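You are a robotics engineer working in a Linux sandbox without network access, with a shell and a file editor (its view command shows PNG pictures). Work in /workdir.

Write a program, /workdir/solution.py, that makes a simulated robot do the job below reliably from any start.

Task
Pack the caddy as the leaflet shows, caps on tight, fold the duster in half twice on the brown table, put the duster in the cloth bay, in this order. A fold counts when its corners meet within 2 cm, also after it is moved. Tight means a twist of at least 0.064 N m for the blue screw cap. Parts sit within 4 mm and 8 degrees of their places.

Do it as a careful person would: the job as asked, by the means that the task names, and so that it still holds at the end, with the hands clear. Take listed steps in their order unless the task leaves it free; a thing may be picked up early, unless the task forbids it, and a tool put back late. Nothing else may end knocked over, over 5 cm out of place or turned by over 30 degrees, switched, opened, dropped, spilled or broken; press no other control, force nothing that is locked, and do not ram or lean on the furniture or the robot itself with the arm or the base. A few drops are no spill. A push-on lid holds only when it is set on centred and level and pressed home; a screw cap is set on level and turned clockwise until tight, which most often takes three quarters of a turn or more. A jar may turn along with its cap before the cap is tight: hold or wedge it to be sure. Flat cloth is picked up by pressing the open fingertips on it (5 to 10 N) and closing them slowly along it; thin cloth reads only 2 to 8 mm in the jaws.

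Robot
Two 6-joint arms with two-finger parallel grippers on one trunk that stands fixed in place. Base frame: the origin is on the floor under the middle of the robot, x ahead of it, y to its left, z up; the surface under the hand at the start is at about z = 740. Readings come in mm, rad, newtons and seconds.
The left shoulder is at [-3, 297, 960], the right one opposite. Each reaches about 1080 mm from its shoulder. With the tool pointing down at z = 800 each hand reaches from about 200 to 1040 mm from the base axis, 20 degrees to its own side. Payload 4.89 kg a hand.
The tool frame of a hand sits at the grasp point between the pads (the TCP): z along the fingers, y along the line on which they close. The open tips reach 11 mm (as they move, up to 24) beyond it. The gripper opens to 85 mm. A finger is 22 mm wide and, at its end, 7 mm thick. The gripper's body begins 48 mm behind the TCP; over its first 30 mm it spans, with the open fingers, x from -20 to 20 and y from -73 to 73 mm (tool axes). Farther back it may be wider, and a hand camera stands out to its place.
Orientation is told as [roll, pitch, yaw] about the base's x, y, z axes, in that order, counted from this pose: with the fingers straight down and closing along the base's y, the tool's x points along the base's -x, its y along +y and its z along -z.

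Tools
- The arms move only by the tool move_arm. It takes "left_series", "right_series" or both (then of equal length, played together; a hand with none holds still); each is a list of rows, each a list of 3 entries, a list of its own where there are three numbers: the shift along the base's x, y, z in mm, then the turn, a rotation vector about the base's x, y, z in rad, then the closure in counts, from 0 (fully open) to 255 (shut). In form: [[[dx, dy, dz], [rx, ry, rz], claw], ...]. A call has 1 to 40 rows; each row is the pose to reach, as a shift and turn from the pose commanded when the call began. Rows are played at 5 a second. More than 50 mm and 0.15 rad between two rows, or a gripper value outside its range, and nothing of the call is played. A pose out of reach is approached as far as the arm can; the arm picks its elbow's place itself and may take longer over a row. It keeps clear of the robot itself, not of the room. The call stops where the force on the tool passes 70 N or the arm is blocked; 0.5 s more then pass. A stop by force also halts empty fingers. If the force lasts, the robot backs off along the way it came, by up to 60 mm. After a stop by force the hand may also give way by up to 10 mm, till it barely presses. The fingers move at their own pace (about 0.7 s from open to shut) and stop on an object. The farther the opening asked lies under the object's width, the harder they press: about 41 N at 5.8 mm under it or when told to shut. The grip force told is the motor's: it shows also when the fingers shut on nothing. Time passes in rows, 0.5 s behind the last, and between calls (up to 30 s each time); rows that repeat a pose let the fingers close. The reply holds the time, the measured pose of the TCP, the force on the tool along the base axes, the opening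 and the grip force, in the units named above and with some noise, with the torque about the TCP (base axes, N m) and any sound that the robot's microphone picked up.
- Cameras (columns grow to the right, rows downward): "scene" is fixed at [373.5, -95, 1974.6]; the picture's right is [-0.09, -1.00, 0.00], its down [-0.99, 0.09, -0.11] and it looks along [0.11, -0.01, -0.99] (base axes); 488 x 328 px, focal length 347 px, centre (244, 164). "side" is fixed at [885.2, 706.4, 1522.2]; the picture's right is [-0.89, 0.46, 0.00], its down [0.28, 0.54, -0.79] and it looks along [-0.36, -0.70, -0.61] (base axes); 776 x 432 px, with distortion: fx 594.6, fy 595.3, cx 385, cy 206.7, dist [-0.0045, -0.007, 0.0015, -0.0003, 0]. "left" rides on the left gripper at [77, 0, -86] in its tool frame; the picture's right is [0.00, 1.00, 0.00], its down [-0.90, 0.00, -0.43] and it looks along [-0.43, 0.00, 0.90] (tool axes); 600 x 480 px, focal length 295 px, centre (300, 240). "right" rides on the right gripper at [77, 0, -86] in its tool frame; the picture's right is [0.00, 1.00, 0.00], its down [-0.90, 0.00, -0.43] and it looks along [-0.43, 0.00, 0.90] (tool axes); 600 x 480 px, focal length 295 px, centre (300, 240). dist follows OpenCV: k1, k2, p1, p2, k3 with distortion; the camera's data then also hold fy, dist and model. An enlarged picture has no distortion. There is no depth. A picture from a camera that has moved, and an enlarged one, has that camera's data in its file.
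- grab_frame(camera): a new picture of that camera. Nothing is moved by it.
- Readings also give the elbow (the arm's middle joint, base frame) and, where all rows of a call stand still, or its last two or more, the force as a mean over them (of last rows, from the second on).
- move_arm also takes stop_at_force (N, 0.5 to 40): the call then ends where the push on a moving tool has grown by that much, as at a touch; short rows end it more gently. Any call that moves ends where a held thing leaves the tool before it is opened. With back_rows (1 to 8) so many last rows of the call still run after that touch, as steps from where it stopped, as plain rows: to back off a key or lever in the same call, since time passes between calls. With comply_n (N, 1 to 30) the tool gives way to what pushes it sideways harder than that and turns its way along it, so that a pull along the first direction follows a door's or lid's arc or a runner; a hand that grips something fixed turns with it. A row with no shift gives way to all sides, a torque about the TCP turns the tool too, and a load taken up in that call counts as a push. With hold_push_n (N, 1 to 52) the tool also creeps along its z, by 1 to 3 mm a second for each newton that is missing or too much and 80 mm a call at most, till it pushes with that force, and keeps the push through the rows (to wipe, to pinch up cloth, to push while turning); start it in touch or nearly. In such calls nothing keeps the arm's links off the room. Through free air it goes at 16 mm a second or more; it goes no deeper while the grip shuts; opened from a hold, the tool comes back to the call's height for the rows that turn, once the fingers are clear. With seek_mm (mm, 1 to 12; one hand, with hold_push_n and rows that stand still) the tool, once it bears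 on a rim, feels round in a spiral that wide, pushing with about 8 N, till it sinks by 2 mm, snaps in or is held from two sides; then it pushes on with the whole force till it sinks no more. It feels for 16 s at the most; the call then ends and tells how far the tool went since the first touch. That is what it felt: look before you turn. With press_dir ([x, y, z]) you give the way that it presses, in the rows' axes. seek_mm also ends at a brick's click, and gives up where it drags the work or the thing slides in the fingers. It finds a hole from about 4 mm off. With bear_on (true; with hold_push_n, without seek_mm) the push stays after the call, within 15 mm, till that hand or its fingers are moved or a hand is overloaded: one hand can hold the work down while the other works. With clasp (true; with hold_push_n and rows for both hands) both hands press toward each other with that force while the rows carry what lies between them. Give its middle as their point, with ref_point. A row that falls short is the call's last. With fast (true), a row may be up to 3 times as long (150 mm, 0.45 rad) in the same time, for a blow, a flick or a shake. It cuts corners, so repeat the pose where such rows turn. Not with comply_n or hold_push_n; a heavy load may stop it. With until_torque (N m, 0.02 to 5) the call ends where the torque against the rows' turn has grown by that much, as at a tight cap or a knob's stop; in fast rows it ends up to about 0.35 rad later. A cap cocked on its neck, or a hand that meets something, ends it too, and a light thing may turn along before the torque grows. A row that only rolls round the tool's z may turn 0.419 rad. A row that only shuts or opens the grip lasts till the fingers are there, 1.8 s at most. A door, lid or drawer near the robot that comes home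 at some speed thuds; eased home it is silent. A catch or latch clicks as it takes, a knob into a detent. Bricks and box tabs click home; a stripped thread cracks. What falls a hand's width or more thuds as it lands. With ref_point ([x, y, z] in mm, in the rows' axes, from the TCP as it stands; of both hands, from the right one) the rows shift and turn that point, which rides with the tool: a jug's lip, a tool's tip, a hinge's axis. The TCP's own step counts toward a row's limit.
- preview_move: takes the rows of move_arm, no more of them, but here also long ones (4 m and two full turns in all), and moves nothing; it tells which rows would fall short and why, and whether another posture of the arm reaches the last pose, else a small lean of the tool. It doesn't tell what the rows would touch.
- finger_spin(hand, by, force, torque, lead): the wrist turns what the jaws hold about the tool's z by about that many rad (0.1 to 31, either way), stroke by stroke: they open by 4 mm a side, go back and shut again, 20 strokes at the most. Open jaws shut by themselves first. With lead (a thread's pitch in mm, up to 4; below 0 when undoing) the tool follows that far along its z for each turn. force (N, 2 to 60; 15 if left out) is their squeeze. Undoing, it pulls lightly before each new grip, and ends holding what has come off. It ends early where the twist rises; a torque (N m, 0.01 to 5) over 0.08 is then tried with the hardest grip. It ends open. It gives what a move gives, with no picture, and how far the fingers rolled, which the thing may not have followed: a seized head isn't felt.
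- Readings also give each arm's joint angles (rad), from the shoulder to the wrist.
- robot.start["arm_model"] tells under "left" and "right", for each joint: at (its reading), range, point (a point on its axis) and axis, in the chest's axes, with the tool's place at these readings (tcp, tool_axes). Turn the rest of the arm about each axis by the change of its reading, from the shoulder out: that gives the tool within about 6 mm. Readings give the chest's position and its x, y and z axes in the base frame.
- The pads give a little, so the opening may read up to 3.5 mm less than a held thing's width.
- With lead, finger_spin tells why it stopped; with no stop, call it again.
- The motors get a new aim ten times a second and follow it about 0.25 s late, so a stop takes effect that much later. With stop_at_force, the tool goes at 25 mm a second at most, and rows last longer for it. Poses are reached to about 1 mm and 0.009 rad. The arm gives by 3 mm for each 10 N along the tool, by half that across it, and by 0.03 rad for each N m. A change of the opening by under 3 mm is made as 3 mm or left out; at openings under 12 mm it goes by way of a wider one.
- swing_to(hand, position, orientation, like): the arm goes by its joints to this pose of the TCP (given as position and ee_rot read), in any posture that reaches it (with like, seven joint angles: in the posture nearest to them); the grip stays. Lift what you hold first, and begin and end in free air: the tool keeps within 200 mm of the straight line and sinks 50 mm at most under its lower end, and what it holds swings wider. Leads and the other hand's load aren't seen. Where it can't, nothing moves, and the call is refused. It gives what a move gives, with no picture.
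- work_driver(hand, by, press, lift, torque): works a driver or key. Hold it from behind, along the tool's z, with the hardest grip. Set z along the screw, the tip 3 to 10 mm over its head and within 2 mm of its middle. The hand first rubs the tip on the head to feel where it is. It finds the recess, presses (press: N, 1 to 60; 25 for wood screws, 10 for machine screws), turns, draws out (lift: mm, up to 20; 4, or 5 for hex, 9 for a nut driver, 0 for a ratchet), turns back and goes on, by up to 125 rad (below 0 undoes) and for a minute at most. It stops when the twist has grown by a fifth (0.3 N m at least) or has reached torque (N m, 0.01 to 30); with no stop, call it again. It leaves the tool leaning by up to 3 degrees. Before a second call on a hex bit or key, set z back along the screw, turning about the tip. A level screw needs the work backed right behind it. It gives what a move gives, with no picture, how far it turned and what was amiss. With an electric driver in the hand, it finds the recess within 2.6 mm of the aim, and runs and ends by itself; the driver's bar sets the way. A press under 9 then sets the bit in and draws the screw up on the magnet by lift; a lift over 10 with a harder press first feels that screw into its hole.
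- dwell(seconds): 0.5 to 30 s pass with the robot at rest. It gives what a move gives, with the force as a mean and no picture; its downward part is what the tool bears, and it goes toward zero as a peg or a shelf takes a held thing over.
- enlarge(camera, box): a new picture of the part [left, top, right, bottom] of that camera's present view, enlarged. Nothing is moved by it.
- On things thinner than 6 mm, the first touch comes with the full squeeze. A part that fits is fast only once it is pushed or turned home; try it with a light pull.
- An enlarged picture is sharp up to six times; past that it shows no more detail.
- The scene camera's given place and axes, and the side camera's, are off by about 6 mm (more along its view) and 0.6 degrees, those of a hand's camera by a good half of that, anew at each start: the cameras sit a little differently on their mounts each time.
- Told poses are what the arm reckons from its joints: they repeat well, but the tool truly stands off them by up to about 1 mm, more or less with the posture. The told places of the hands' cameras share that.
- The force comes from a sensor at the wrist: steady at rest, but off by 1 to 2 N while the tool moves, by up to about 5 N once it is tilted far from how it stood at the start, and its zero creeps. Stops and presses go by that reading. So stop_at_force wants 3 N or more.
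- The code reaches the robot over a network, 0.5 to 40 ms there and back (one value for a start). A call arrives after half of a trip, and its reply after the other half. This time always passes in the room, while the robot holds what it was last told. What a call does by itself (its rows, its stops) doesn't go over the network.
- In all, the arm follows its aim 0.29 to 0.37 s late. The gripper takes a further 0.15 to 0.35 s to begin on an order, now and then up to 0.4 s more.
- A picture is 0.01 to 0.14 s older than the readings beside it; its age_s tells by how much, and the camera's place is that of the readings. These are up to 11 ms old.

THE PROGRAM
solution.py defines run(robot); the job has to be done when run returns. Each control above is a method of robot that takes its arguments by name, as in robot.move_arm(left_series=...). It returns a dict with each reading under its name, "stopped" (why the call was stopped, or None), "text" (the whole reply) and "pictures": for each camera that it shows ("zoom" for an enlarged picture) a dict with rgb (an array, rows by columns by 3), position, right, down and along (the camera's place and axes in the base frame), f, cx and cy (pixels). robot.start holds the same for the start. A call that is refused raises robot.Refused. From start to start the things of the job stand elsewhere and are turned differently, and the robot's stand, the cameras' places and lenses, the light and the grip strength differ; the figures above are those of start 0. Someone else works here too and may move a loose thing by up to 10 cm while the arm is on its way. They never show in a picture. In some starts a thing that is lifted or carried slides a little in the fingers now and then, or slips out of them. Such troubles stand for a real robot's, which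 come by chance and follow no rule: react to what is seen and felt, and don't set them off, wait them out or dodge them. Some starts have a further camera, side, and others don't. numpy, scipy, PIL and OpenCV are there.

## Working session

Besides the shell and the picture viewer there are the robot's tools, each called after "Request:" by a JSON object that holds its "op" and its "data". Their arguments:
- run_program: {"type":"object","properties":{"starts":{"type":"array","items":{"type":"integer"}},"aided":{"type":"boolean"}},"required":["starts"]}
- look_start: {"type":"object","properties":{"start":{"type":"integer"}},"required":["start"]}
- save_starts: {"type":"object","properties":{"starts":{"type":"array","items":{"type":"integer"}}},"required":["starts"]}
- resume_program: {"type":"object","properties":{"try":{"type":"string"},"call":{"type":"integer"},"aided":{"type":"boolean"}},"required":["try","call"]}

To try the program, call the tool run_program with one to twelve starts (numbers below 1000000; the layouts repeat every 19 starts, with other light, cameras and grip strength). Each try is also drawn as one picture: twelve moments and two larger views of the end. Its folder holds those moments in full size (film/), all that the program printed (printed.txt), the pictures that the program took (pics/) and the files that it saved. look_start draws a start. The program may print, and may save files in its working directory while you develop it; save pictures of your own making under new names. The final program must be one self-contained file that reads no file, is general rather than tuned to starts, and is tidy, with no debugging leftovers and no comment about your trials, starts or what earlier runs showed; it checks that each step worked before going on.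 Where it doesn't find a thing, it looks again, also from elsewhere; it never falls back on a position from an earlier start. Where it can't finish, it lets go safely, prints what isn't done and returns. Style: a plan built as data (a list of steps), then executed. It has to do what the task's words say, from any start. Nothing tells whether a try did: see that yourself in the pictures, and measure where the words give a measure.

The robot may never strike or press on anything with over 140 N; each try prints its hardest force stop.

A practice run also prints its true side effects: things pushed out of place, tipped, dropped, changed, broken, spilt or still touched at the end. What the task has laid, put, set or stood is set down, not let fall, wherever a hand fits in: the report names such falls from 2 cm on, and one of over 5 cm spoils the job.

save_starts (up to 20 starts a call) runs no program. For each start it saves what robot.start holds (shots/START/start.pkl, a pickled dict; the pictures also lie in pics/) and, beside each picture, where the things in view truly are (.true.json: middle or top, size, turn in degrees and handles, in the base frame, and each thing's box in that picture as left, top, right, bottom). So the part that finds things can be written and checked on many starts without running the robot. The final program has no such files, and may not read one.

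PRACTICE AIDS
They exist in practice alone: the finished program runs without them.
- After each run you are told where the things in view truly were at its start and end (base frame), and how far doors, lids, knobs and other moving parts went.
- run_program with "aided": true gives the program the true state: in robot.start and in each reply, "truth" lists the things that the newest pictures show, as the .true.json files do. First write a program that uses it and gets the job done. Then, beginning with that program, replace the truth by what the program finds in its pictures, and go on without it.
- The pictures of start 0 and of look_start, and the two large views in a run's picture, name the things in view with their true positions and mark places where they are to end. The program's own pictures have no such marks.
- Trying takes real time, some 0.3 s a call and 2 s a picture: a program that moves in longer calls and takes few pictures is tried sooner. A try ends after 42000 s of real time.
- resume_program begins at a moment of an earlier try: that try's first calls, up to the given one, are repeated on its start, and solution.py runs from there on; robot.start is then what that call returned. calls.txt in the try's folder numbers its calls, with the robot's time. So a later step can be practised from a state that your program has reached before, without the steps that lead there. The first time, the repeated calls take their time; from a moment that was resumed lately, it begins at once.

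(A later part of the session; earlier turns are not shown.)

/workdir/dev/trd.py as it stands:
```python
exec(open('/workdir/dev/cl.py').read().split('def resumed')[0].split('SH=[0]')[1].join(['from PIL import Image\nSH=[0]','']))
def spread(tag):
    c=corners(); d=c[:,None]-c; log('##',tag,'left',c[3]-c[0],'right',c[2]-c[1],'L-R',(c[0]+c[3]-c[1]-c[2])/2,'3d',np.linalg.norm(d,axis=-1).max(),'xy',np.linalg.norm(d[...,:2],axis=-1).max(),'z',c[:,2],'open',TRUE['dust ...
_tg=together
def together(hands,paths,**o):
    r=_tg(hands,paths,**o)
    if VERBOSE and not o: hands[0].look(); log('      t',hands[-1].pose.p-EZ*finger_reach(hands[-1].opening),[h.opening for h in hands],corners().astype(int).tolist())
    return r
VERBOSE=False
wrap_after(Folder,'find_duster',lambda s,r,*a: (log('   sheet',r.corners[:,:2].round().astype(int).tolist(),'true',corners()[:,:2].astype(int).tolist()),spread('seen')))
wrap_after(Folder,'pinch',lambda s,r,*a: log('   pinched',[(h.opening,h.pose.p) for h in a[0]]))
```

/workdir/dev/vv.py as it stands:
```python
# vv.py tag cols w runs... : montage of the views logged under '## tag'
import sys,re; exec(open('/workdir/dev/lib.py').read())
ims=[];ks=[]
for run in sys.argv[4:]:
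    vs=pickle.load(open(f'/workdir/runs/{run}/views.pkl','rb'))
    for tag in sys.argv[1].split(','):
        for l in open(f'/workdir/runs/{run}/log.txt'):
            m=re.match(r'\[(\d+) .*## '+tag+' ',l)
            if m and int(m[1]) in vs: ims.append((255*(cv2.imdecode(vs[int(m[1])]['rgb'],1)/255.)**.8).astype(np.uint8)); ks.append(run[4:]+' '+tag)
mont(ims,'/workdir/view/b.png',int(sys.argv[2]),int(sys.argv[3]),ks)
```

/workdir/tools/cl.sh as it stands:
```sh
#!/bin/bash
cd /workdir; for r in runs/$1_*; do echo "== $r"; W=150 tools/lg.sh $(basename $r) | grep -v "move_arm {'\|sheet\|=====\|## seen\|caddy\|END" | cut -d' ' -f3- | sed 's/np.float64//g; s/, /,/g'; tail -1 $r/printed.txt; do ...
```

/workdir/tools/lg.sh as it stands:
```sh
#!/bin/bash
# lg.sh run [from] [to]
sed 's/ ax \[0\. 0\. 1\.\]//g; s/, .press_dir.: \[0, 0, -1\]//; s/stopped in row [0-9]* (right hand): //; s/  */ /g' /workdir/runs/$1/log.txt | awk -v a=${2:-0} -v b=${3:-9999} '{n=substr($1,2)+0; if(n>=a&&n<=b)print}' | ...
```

```bash
cd /workdir && tools/cl.sh 027 2>&1 | cut -c1-220; ls runs/027_start0
```

```text
== runs/027_start0
0 [{'over': 35},{},{},{}]
size (321.02309743400525,322.65401880280234)
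## slid [[-330,608,-26],[-330,288,-24],[-22,281,1],[-22,604,1]]
closed [(2.4,(2.1)),(2.4,(1.7))]
## f1 left [-12. -6. 17.] right [-9. -3. 13.] z [705. 713. 726. 722.]
closed [(4.0,(2.6))]
## f2 3d 28 rel1 [[14,4,11],[6,5,27],[10,1,23]] z1 702 top 775
c1 [-321.78 286.6 -37.88]
ve 279.19
down False [ 1.4 -0.1 -0.8]
## under 3d 30 rel1 [[14,10,10],[3,20,22],[6,15,18]] z1 706 top 775 w 60.40
## raised 3d 49 rel1 [[7,4,41],[2,6,48],[10,2,48]] z1 708 top 775 w 60.40
## closed 3d 57 rel1 [[26,-10,47],[16,-5,52],[23,-8,51]] z1 700 top 776 w 3.10
## up 3d 200 rel1 [[23,-19,191],[12,-20,199],[19,-21,193]] z1 650 top 849 w 3.10
## mid 3d 245 rel1 [[-223,30,94],[-222,20,102],[-221,30,96]] z1 753 top 855 w 3.10
## down 3d 239 rel1 [[-221,91,14],[-220,81,21],[-219,91,16]] z1 754 top 793 w 3.10
## end 3d 257 rel1 [[-238,95,5],[-242,86,6],[-230,96,3]] z1 754 top 793 w 85.20
open 0.33 [-13.23 13.31 10.12]
== runs/027_start3
3 [{'over': 30},{},{},{'tilt': 40,'out': 16,'mode': 'hang','rot': 0,'H': 40}]
size (320.7010390286629,322.6924684582807)
<run_path>.Failed: no free way for the hand
== runs/027_start4
4 [{'over': 45},{},{},{'depth': 36,'W': 70,'out': 24,'mode': 'hang','rot': 90,'H': 40}]
size (322.66757356995674,319.5046349584704)
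<run_path>.Failed: no free way for the hand
== runs/027_start7
7 [{'over': 40},{},{},{'tilt': 40,'az': 100,'depth': 34,'W': 74,'H': 120}]
size (323.3167364707303,319.8693429339062)
## slid [[-333,611,-23],[-324,290,-30],[-29,276,2],[-23,599,2]]
closed [(2.9,(2.2)),(2.9,(1.5))]
## f1 left [ -9. -11. 8.] right [-20. -9. 27.] z [712. 705. 732. 720.]
closed [(6.7,(2.5))]
## f2 3d 28 rel1 [[17,10,11],[16,16,17],[18,4,16]] z1 703 top 771
c1 [-317.87 295.89 -36.18]
ve 282.25
down True [ 1.4 -1.1 0. ]
move_arm {} -> the force on the tool passed its limit at 77 N (the readings are from after the ['stops so far: 1,the hardest at 77 N'] [270
## under 3d 38 rel1 [[18,7,9],[19,8,18],[29,4,24]] z1 703 top 771 w 70.80
move_arm {} -> ['stops so far: 1,the hardest at 77 N'] [270.1 -45.9 773.1] F [ 1.4 -1.2 -0.2] Tz 0.09 w 73.70
## raised 3d 54 rel1 [[26,3,23],[24,1,28],[36,1,40]] z1 703 top 771 w 73.70
move_arm {} -> ['stops so far: 1,the hardest at 77 N'] [275.9 -76.6 758.5] F [-2.2 1.6 7.6] Tz 0.26 w 3.10
## closed 3d 60 rel1 [[30,-9,26],[26,-12,31],[42,0,43]] z1 702 top 771 w 3.10
move_arm {} -> ['stops so far: 1,the hardest at 77 N'] [ 273.7 -101. 882. ] F [ 0.2 0.4 -0.4] Tz 0.02 w 3.10
## up 3d 163 rel1 [[36,-2,141],[31,-8,141],[49,-9,155]] z1 709 top 875 w 3.10
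move_arm {} -> ['stops so far: 1,the hardest at 77 N'] [ 496.8 -183.4 889.4] F [-0.6 0.6 0.2] Tz -0.03 w 3.10
## mid 3d 242 rel1 [[-194,67,117],[-188,61,117],[-188,82,129]] z1 741 top 883 w 3.10
move_arm {} -> ['stops so far: 1,the hardest at 77 N'] [ 616.9 -303.8 864.8] F [-0.4 0.6 0.4] Tz -0.04 w 3.10
move_arm {} -> ['stops so far: 1,the hardest at 77 N'] [ 660. -345.8 780.2] F [-0.6 1.4 4.1] Tz -0.02 w 3.10
## down 3d 250 rel1 [[-205,135,8],[-196,136,8],[-193,157,20]] z1 741 top 808 w 3.10
move_arm {} -> ['stops so far: 1,the hardest at 77 N'] [ 660.2 -345.7 779.4] F [0. 0.3 0.7] Tz 0.01 w 16.10
move_arm {} -> ['stops so far: 1,the hardest at 77 N'] [ 667.7 -345.6 779.4] F [-0.9 -0.1 0.1] Tz 0.01 w 16.10
move_arm {} -> ['stops so far: 1,the hardest at 77 N'] [ 667.7 -345.7 918.8] F [-0.1 -0.2 -0.4] Tz -0.01 w 16.10
move_arm {} -> ['stops so far: 1,the hardest at 77 N'] [ 631.3 -282.1 946.8] F [ 0.1 -0.2 0.4] Tz -0.01 w 84.50
## end 3d 252 rel1 [[-216,130,6],[-208,137,6],[-195,156,16]] z1 741 top 807 w 84.50
open 0.28 [-10.52 24.86 17.82]
calls.txt
film
film.png
fit_003_c.jpg
fit_006_c.jpg
fit_008_c.jpg
fit_010_c.jpg
fit_012_c.jpg
fit_014_c.jpg
log.txt
pics
printed.txt
solution.py
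start.pkl
state.pkl
state_018.pkl
state_027.pkl
state_041.pkl
state_054.pkl
state_077.pkl
views.pkl
```

```bash
cd /workdir && python dev/vv.py f2,under,raised,closed,up,end 3 560 027_start0 027_start7; ls runs/027_start0/film runs/027_start0/pics | head -60
```

```text
runs/027_start0/film:
00_0s.png
01_16s.png
02_36s.png
03_49s.png
04_64s.png
05_79s.png
06_105s.png
07_118s.png
08_136s.png
09_158s.png
10_187s.png
11_210s.png

runs/027_start0/pics:
000_left.json
000_left.png
000_right.json
000_right.png
000_scene.json
000_scene.png
000_side.json
000_side.png
004_zoom.json
004_zoom.png
008_zoom.json
008_zoom.png
011_zoom.json
011_zoom.png
014_zoom.json
014_zoom.png
017_zoom.json
017_zoom.png
020_zoom.json
020_zoom.png
028_right.json
028_right.png
042_right.json
042_right.png
044_right.json
044_right.png
061_right.json
061_right.png
073_right.json
073_right.png
074_zoom.json
074_zoom.png
077_right.json
077_right.png
083_right.json
083_right.png
085_right.json
085_right.png
087_right.json
087_right.png
090_right.json
090_right.png
092_right.json
092_right.png
096_right.json
```

View /workdir/view/b.png

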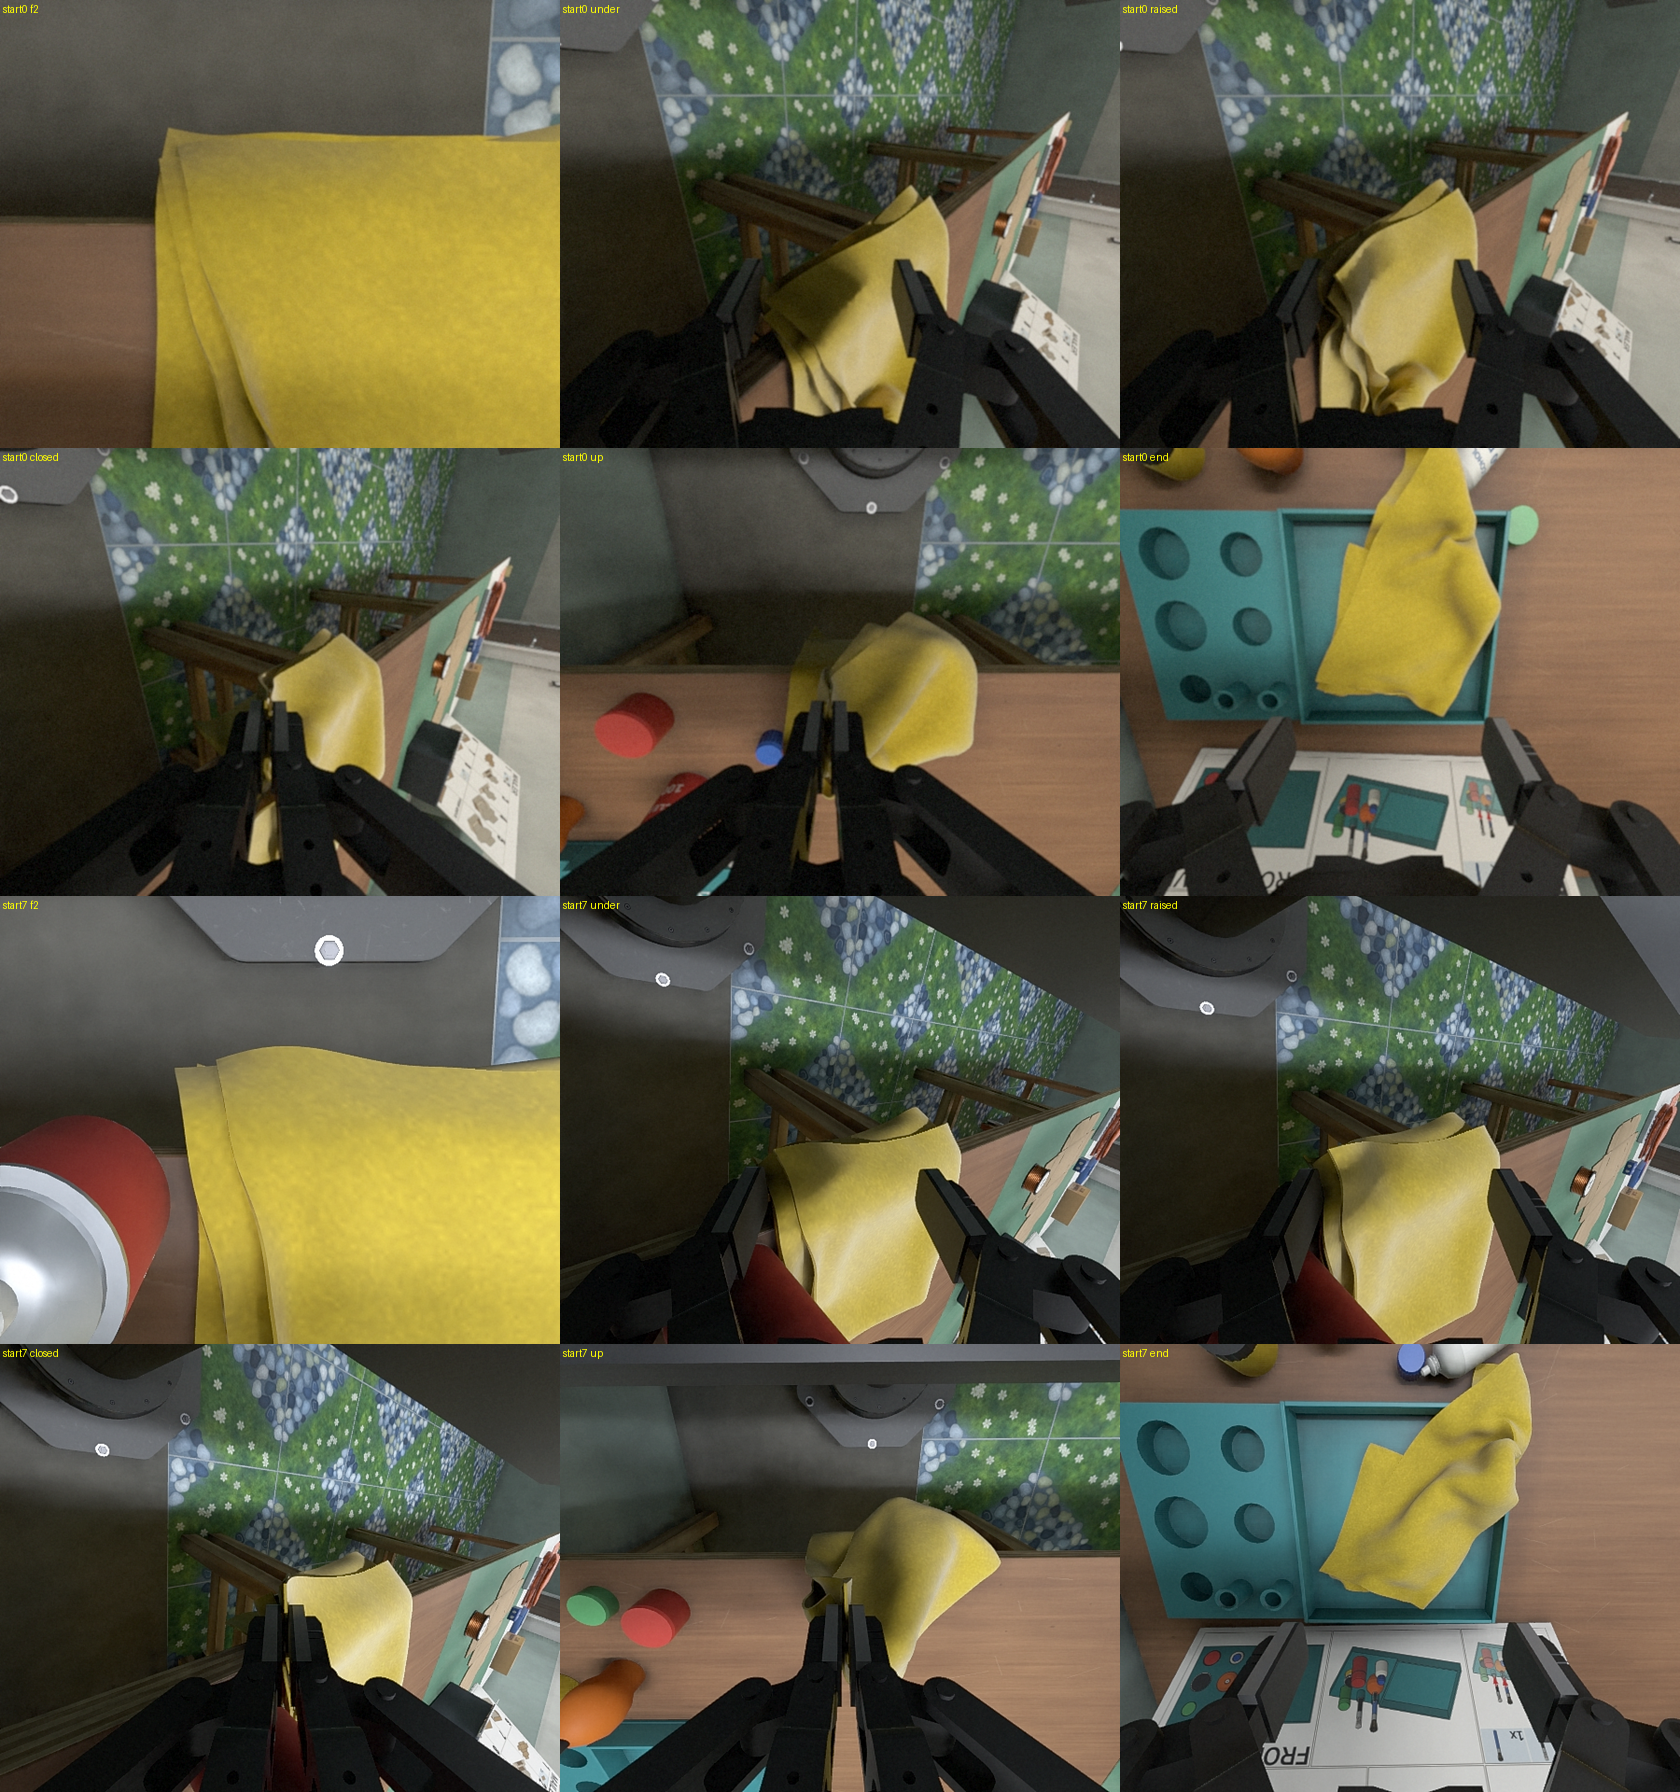

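View /workdir/runs/027_start0/film.png

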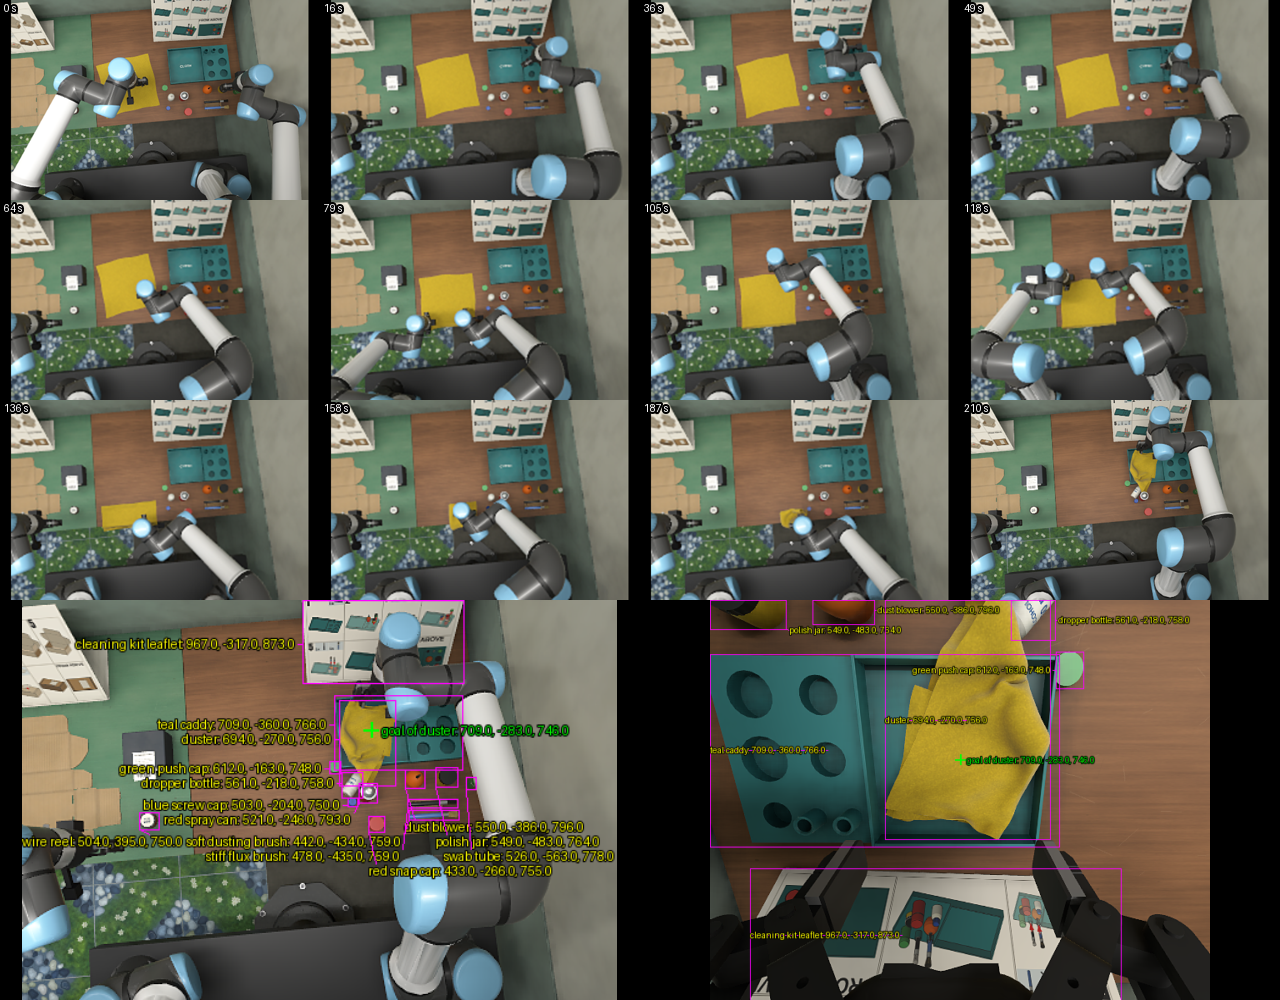

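```bash
cd /workdir && cat dev/h1.py dev/h2.py dev/h3.py | cut -c1-260; cat dev/cl.py | head -40 | cut -c1-220
```

```text
exec(open('/workdir/dev/trd.py').read())
import json,glob
def layout():
    for s in range(19):
        for f in glob.glob(f'/workdir/shots/{s}/pics/*.true.json'):
            d=json.load(open(f))
            for t in (d if isinstance(d,list) else d.get('things',d)):
                if t['name']=='duster' and np.abs(np.array(t['own_corners'])-corners()).max()<2.5: return s
def quick(st):
    st.find_caddy(); st.calibrate_camera(); st.wall=-255; st.front=-310; st.far_end=622
    for n,p in st.parts.items():
        t=TRUE.get(TN[n])
        if t and p.stands: p.pose=Pose(np.r_[t['centre'][:2],740.])
def peek(st,tag,cam='left',off=60,m=130):
    snap(st.robot,cam,[st.right.pose.out(EZ*off)] if cam=='left' else None,tag,m); c=corners(); d=c[:,None]-c
    log('##',tag,'3d %.0f'%np.linalg.norm(d,axis=-1).max(),'p',np.linalg.norm(c[[0,1]]-c[[3,2]],axis=1).round(),'c0',c[0].astype(int).tolist(),'rel',(c[1:]-c[0]).astype(int).tolist(),'top',TRUE['duster']['top_z'],'w',st.left.opening,st.right.opening,'tip',(st.
def axes(d,side):
    x=side*np.cross(EZ,d); return np.c_[x,np.cross(-EZ,x),-EZ]
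def gather(st,hands,points,d,sides,W,shift=0,F=7,top=6,z=None):
    tools=[Pose(np.r_[p[:2],st.table_z+finger_reach(W)+(top if z is None else z)],axes(d,s)) for p,s in zip(points,sides)]
    for h,t in reversed(list(zip(hands,tools))): st.travel(t.raised(70),W,h,rest=0)
    shift_together(hands,-70*EZ,25,2); o=dict(hold_push_n=F) if z is None else {}
    for _ in range(3 if o else 0):
        together(hands,[[h.pose]*6 for h in hands],**o)
        if min(h.force[2] for h in hands)>F-2: break
    n=int(W/7)+3; claws=np.r_[np.linspace(hands[0].claw,255,n+1)[1:],255,255]
    rows=[[(d*min(i/(n-1),1)*shift+(0 if o else EZ*(finger_reach(W*max(0,1-(i+1)/n))-finger_reach(W)))).tolist(),[0,0,0],int(k)] for i,k in enumerate(claws)]
    r=st.robot.move_arm(**{h.name+'_series':rows for h in hands},**o)
    for h in hands: h.read(r); h.claw=255
    log('closed',[(h.opening,round(h.pose.p[2]-23.8-st.table_z,1)) for h in hands])
def track(hands,centre,R,path,rest=0):
    """hands ride on a frame; path: list of Pose of the frame"""
    rel=[Pose(centre,R).inverse()@h.pose for h in hands]; path=path+[path[-1]]*rest
    while path:
        s=together(hands,[[x@r for x in path[:40]] for r in rel]); path=path[40:]
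        if s: log('STOP',s); return s
def seg(a,b,step=25,ts=.1):
    r=rotvec(b.R@a.R.T); n=max(1,math.ceil(1.5*max(norm(b.p-a.p)/step,norm(r)/ts)))
    return [Pose(a.p+s*(b.p-a.p),turn(s*r)@a.R) for s in smooth(np.arange(1,n+1)/n)]
def tips(hands): return np.mean([h.pose.p for h in hands],0)-EZ*finger_reach(0)
def lay(st,hands,d,L,end,way,drag=45,zend=5,wopen=24,sweep=22,tag='',arc=0,cam='left',clear=20):
    """d: present direction that is to become way"""
    c=tips(hands); now=Pose(c); M=turn(EZ*math.atan2(np.cross(d,way)[2],d@way))
    up=Pose(np.r_[(c-d*arc)[:2],max(c[2],end[2])+L+clear+arc*.3])
    track(hands,c,np.eye(3),seg(now,up,22),1); peek(st,tag+'up',cam,100)
    c=tips(hands); first=Pose(end-way*(L+drag)+EZ*(L+4),M); over=first.raised(c[2]-first.p[2])
    ts=np.linspace(0,1,17)[1:]; tot=L+drag
    path=seg(Pose(c),over,30)+[over]*2+seg(over,first,15)
    path+=[Pose(end-way*tot*(1-s)+EZ*(zend+(L+4-zend)*(1-s)**.8),M) for s in smooth(ts)]
    track(hands,c,np.eye(3),path,1); peek(st,tag+'down',cam,20)
    for h in hands: h.claw=h.counts(wopen)
    shift_together(hands,0*EZ,1,4)
    if sweep: shift_together(hands,way*sweep,7)
    shift_together(hands,90*EZ,35,0); peek(st,tag+'free',cam,110)
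def fold1(st,W=44,inset=36,**k):
    sh=st.find_duster(450); st.back=max(st.back,st.table.into(sh.far_right)[0]+22)
    across=unit(sh.leftward); d=-unit(unit(sh.ahead)+np.cross(across,EZ))
    pts=[sh.edge((sh.near_left+sh.far_left)/2,across)-inset*across,sh.edge((sh.near_right+sh.far_right)/2,-across)+inset*across]
    hands=[st.left,st.right]; gather(st,hands,pts,d,(-1,1),W)
    lay(st,hands,d,161-W/2,st.table.out((-170,430,0)),-st.table.R[:,0],tag='f1',cam='scene',**k); st.park_left()
def watch(st,p): st.left.go(Pose(np.r_[p[:2],900.],tool_axes(-90,-35)),opening=85)
def fold2(st,W=56,off=0,**k):
    sh=st.find_duster(380,4); d=unit(sh.far_left-sh.far_right); mid=(sh.far_left+sh.far_right)/2
    ex=np.cross(d,EZ); a,b=sh.edge(mid-ex*60,ex),sh.edge(mid-ex*60,-ex); p=(a+b)/2+ex*off
    watch(st,p+(-60,380,0))
    gather(st,[st.right],[p],d,(1,),W)
    lay(st,[st.right],d,161-W/2,st.table.out((-100,490,0)),st.table.R[:,1],tag='f2',**k)
def stow(st,W=40,e=3,shift=.5,z=None,off=0,**k):
    sh=st.find_duster(300,10); d=unit(sh.leftward); mid=(sh.near_left+sh.far_left)/2+unit(sh.ahead)*off
    edge=sh.edge(mid,d); length=(edge-sh.edge(sh.middle,-d))@d; log('length',length)
    gather(st,[st.right],[edge-d*(W/2-e)],d,(1,),W,shift=-shift*W,z=z,top=8); peek(st,'tclosed',off=20)
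    bay=st.caddy@Pose(CADDY.BAY); L=length-W/2; way=-bay.R[:,0]
    lay(st,[st.right],d,L,bay.p+way*(L-length/2+6),way,drag=20,tag='t',arc=70,clear=50,sweep=14,zend=7,**k)
    st.travel(st.viewpoint(bay.p,300,0,8),85); st.right.look(); peek(st,'end','right')
def run(robot):
    st=Folder(Spy(robot)); s=layout(); V=eval(open('/workdir/dev/variant').read())[s]; log(s,V)
    try:
        quick(st); save(st,'state_%03d'%NCALL[0])
        for f,v in zip((fold1,fold2,stow),V): log('=====',f.__name__); f(st,**v); save(st,'state_%03d'%NCALL[0])
    finally: done(st)
exec(open('/workdir/dev/h1.py').read().split('def fold1')[0])
REF=[None]
def peek(st,tag,cam=None,off=60,m=130,way=None):
    if cam: snap(st.robot,cam,[st.right.pose.out(EZ*off)] if cam=='left' else None,tag,m)
    else: st.right.look()
    c=corners(); d=c[:,None]-c; way=-EY if way is None else way; B=np.c_[np.cross(way,EZ),way,EZ]
    log('##',tag,'3d %.0f'%np.linalg.norm(d,axis=-1).max(),'rel',((c[1:]-c[0])@B).round().astype(int).tolist(),'z0',int(c[0,2]),'top',int(TRUE['duster']['top_z']),'w',st.right.opening)
def flip(st,hands,origin,d,shorts,h,release,sweep,H=100):
    paths=[]
    for hand,short in zip(hands,shorts):
        a=hand.pose; g=mirrored(a.p,origin,d)-d*short; g[2]=st.table_z+finger_reach(0)+h
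        paths.append([Pose(a.p+(g-a.p)*smooth(t)+EZ*H*math.sin(math.pi*t)**.9,a.R) for t in np.linspace(0,1,24)[1:]])
    s=together(hands,paths); s and log('STOP',s)
    for hand in hands: hand.claw=hand.counts(release)
    shift_together(hands,0*EZ,1,4); shift_together(hands,d*sweep,8); shift_together(hands,90*EZ,35,0)
def fold1(st,away=False,shorts=(14,20),inset=62,W=36):
    sh=st.find_duster(450); st.back=max(st.back,st.table.into(sh.far_right)[0]+30)
    across=unit(sh.leftward); d=unit(unit(sh.ahead)+np.cross(across,EZ))*(1 if away else -1)
    l,r=(sh.near_left,sh.near_right) if away else (sh.far_left,sh.far_right)
    pts=[sh.edge(p,-d)+d*(W/2-3) for p in (l-inset*across,r+inset*across)]
    hands=[st.left,st.right]; gather(st,hands,pts,d,(1,-1) if away else (-1,1),W,shift=W/2+1)
    flip(st,hands,sh.middle,d,shorts,16,16,45); st.park_left(); st.away=away
def fold2(st,W=42,inset=80,short=26,iron=8,sweep=52):
    sh=st.find_duster(380,4); c=corners(); log('## f1 left',c[3]-c[0],'right',c[2]-c[1])
    r,l=(sh.far_right,sh.far_left) if st.away else (sh.near_right,sh.near_left); d=unit(l-r); ex=np.cross(d,EZ)*(-1 if st.away else 1)
    p=sh.edge(r+ex*inset,-d)+d*(W/2-3)
    gather(st,[st.right],[p],d,(-1,),W,shift=W/2+1)
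    flip(st,[st.right],(l+r)/2,d,[short],20,20,sweep); peek(st,'f2')
    if iron:
        h=st.right; h.claw=255; a=Pose(np.r_[(l+ex*22-d*85)[:2],st.table_z+finger_reach(0)+iron],h.pose.R)
        h.go(a.raised(60),a.raised(8),a.shifted(d*25),step=30); h.go(a.shifted(d*95),step=10); h.go(h.pose.raised(100)); peek(st,'ironed')
def stow(st,W=40,e=3,shift=.5,off=0,mode='hang',H=75):
    sh=st.find_duster(300,10); d=-unit(sh.leftward); h=st.right; mid=(sh.near_right+sh.far_right)/2+unit(sh.ahead)*off*(1 if st.away else -1)
    edge=sh.edge(mid,d); length=(edge-sh.edge(sh.middle,-d))@d; peek(st,'before',way=d)
    st.left.go(Pose(st.table.out((-290,380,170)),tool_axes(-60,-35)),opening=85) if 0 else None
    gather(st,[h],[edge-d*(W/2-e)],d,(1,),W,shift=-shift*W,top=10); peek(st,'closed',way=d)
    bay=st.caddy@Pose(CADDY.BAY); way=-bay.R[:,1]; M=swing(d,way); c=tips([h]); now=Pose(c)
    end=bay.p+way*(99-24)+np.cross(EZ,way)*((c-sh.middle)@np.cross(EZ,d))+EZ*6; L=length-W+8
    if mode=='hang':
        up=Pose(c-d*40+EZ*(L+45)); track([h],c,np.eye(3),seg(now,up,22),1); peek(st,'up',way=d); c=tips([h])
        first=Pose(end-way*(L+70)+EZ*(L+30),M); path=seg(Pose(c),first,30)+[first]*2
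        path+=[Pose(end-way*(L+70)*(1-s)+EZ*(L+30)*(1-s)**.9,M) for s in smooth(np.linspace(0,1,19)[1:])]
    else:
        a=Pose(c+d*30+EZ*H); b=Pose(end-way*190+EZ*(H-6),M); e1=Pose(end-way*45+EZ*(H-20),M)
        path=seg(now,a,15)+seg(a,b,18)+seg(b,e1,18)+seg(e1,Pose(end,M),12)
    track([h],c,np.eye(3),path,1); peek(st,'down',way=way)
    h.set_opening(18); shift_together([h],way*6,7); shift_together([h],130*EZ,35,0)
    st.travel(st.viewpoint(bay.p,300,0,8),85); peek(st,'end',way=way)
def run(robot):
    st=Folder(Spy(robot)); s=layout(); V=eval(open('/workdir/dev/variant').read())[s]; log(s,V)
    try:
        quick(st); save(st,'state_%03d'%NCALL[0])
        for f,v in zip((fold1,fold2,stow),V): log('=====',f.__name__); f(st,**v); save(st,'state_%03d'%NCALL[0])
    finally: done(st)
exec(open('/workdir/dev/h2.py').read().split('def fold2')[0])
def closeup(st,tag,p,yaw=0,lean=8,way=None,dist=230):
    st.travel(st.viewpoint(p,dist,yaw,lean),85,rest=3); st.right.look(); st.right.look_at(np.array([p]),55)
    c=corners(); d=c[:,None]-c; way=-EY if way is None else way; B=np.c_[np.cross(way,EZ),way,EZ]
    log('##',tag,'3d %.0f'%np.linalg.norm(d,axis=-1).max(),'rel1',((c[[2,3,0]]-c[1])@B).round().astype(int).tolist(),'z1',int(c[1,2]),'top',int(TRUE['duster']['top_z']))
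def peek(st,tag,way):
    st.right.look(); c=corners(); d=c[:,None]-c; B=np.c_[np.cross(way,EZ),way,EZ]
    log('##',tag,'3d %.0f'%np.linalg.norm(d,axis=-1).max(),'rel1',((c[[2,3,0]]-c[1])@B).round().astype(int).tolist(),'z1',int(c[1,2]),'top',int(TRUE['duster']['top_z']),'w',st.right.opening)
def fold2(st,W=42,inset=80,short=26,iron=0,sweep=52,h=20,rel=20,H=100):
    sh=st.find_duster(380,4); c=corners(); log('## f1 left',c[3]-c[0],'right',c[2]-c[1])
    a,b=sh.near_left,sh.near_right; d=unit(b-a); ex=np.cross(EZ,d); st.d2=d
    p=sh.edge(a+ex*inset,-d)+d*(W/2-3)
    gather(st,[st.right],[p],d,(-1,),W,shift=W/2+1)
    flip(st,[st.right],(a+b)/2,d,[short],h,rel,sweep,H); closeup(st,'f2',b+ex*30-d*30,way=d)
    if iron:
        h=st.right; h.claw=255; q=Pose(np.r_[(b+ex*22-d*85)[:2],st.table_z+finger_reach(0)+iron],axes(d,-1))
        h.go(q.raised(60),q.raised(8),q.shifted(d*25),step=30); h.go(q.shifted(d*95),step=10); h.go(h.pose.raised(100)); closeup(st,'ironed',b+ex*30-d*30,way=d)
def stow(st,W=50,e=8,off=0,to=0,drag=100,zend=6,rel=18,sweep=8,H=60,F=7):
    sh=st.find_duster(300,10); d=unit(sh.leftward); h=st.right; mid=(sh.near_left+sh.far_left)/2-unit(sh.ahead)*off
    edge=sh.edge(mid,d); length=(edge-sh.edge(sh.middle,-d))@d; log('length',length)
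    gather(st,[h],[edge-d*(W/2-e)],d,(-1 if to==-90 else 1,),W,shift=-.5*W,top=10,F=F); peek(st,'closed',-d)
    bay=st.caddy@Pose(CADDY.BAY); way=bay.R@heading(to); c=tips([h]); L=length-W+e+4
    ang=math.atan2(np.cross(d,way)[2],d@way); ang-=2*math.pi*(to==-90 and ang>0); M=turn(EZ*ang)
    end=bay.p+way*(99-36)+M@np.cross(EZ,d)*((c-sh.middle)@np.cross(EZ,d))+EZ*zend
    up=Pose(c-d*30+EZ*(L+50)); track([h],c,np.eye(3),seg(Pose(c),up,22),1); peek(st,'up',-d); c=tips([h])
    tot=L+drag; first=Pose(end-way*tot+EZ*(L+(30 if drag<70 else 12)),M); over=np.r_[first.p[:2],c[2]]
    n=max(math.ceil(1.5*norm(over-c)/30),math.ceil(1.5*abs(ang)/.11)); path=[Pose(c+s*(over-c),turn(EZ*ang*s)) for s in smooth(np.arange(1,n+1)/n)]
    for i in range(0,len(path),20):
        rows=[x@Pose(c).inverse()@R0 for x in path[i:i+20]] if i else [x@Pose(c).inverse()@(R0:=h.pose) for x in path[:20]]
        h.follow(rows)
    c=tips([h]); now=Pose(c,M); path=[now]*2+seg(now,first,15); n=math.ceil(tot/9)
    for s in smooth(np.linspace(0,1,n+1)[1:]):
        left=tot*(1-s); z=(first.p[2]-end[2])*(1-s)**.8 if drag<70 else np.interp(left,(0,45,tot-L*.75,tot),(0,H*.6,H,first.p[2]-end[2]))
        path.append(Pose(end-way*left+EZ*z,M))
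    track([h],c,M,path,1); peek(st,'down',-way)
    h.set_opening(rel); shift_together([h],way*sweep,7); shift_together([h],130*EZ,35,0)
    st.travel(st.viewpoint(bay.p,300,0,8),85); peek(st,'end',-way); closeup(st,'endz',corners().mean(axis=0),way=-way)
def run(robot):
    st=Folder(Spy(robot)); s=layout(); V=eval(open('/workdir/dev/variant').read())[s]; log(s,V)
    try:
        quick(st); save(st,'state_%03d'%NCALL[0])
        for f,v in zip((fold1,fold2,stow),V): log('=====',f.__name__); f(st,**v); save(st,'state_%03d'%NCALL[0])
    finally: done(st)

# ---- cloth experiment helpers
from PIL import Image
def both(L,R,lp,rp,**o):
    while lp:
        r=L.robot.move_arm(left_series=L.rows(lp[:40]),right_series=R.rows(rp[:40]),**o); L.read(r); R.read(r); lp,rp=lp[40:],rp[40:]
        if r['stopped']: break
    return r
def lin(a,b,n): return [Pose(a.p+s*(b.p-a.p),turn(s*rotvec(b.R@a.R.T))@a.R) for s in smooth(np.arange(1,n+1)/n)]
def go2(L,R,a,b,rest=1,step=35,**o):
    n=max(len(L.path(L.pose,a,step)),len(R.path(R.pose,b,step)))
    return both(L,R,lin(L.pose,a,n)+[a]*rest,lin(R.pose,b,n)+[b]*rest,**o)
SH=[0]
def snap(rb,cam,pts=None,tag='',m=60):
    p=rb.grab_frame(camera=cam)['pictures'][cam]
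    if pts is not None:
        v=View(p); px=v.project(np.array(pts,float)); d=np.linalg.norm(np.mean(pts,0)-v.eye); k=m*v.focal[0]/d
        lo=np.maximum(px.min(0)-k,0); hi=np.minimum(px.max(0)+k,(v.width,v.height))
        p=rb.enlarge(camera=cam,box=[int(x) for x in (*lo,*hi)])['pictures']['zoom']
    SH[0]+=1; Image.fromarray(p['rgb']).save('s%02d_%s_%s.png'%(SH[0],cam,tag)); return p
def corners(): return np.array(TRUE['duster']['own_corners'])
def state(tag,L=None,R=None):
    d=TRUE['duster']; log(tag,d['own_corners'],'open',d['lies_open'],'top',d['top_z'],*([] if L is None else ['L',L.pose.p,L.force,L.opening,'R',R.pose.p,R.force,R.opening]))
def resumed(robot,s):
    rb=Spy(robot); first=pickle.load(open(f'/workdir/shots/{s%19}/start.pkl','rb'))
    now=rb.dwell(seconds=0.5); rb.start={**first,**{k:v for k,v in now.items() if k!='pictures'}}
    rb.grab_frame(camera='right')
    return rb,Hand(rb,'left'),Hand(rb,'right')
def tipto(p,R,w): return Pose(np.array(p,float)-R[:,2]*finger_reach(w),R)
def many(hands,poses,**o):
    while poses[0]:
        r=hands[0].robot.move_arm(**{h.name+'_series':h.rows(p[:40]) for h,p in zip(hands,poses)},**o)
        for h in hands: h.read(r)
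        poses=[p[40:] for p in poses]
        if r['stopped']: break
    return r
def gom(hands,goals,rest=1,step=35,**o):
    n=max(len(h.path(h.pose,g,step)) for h,g in zip(hands,goals))
    return many(hands,[lin(h.pose,g,n)+[g]*rest for h,g in zip(hands,goals)],**o)
def setw(hands,w):
```

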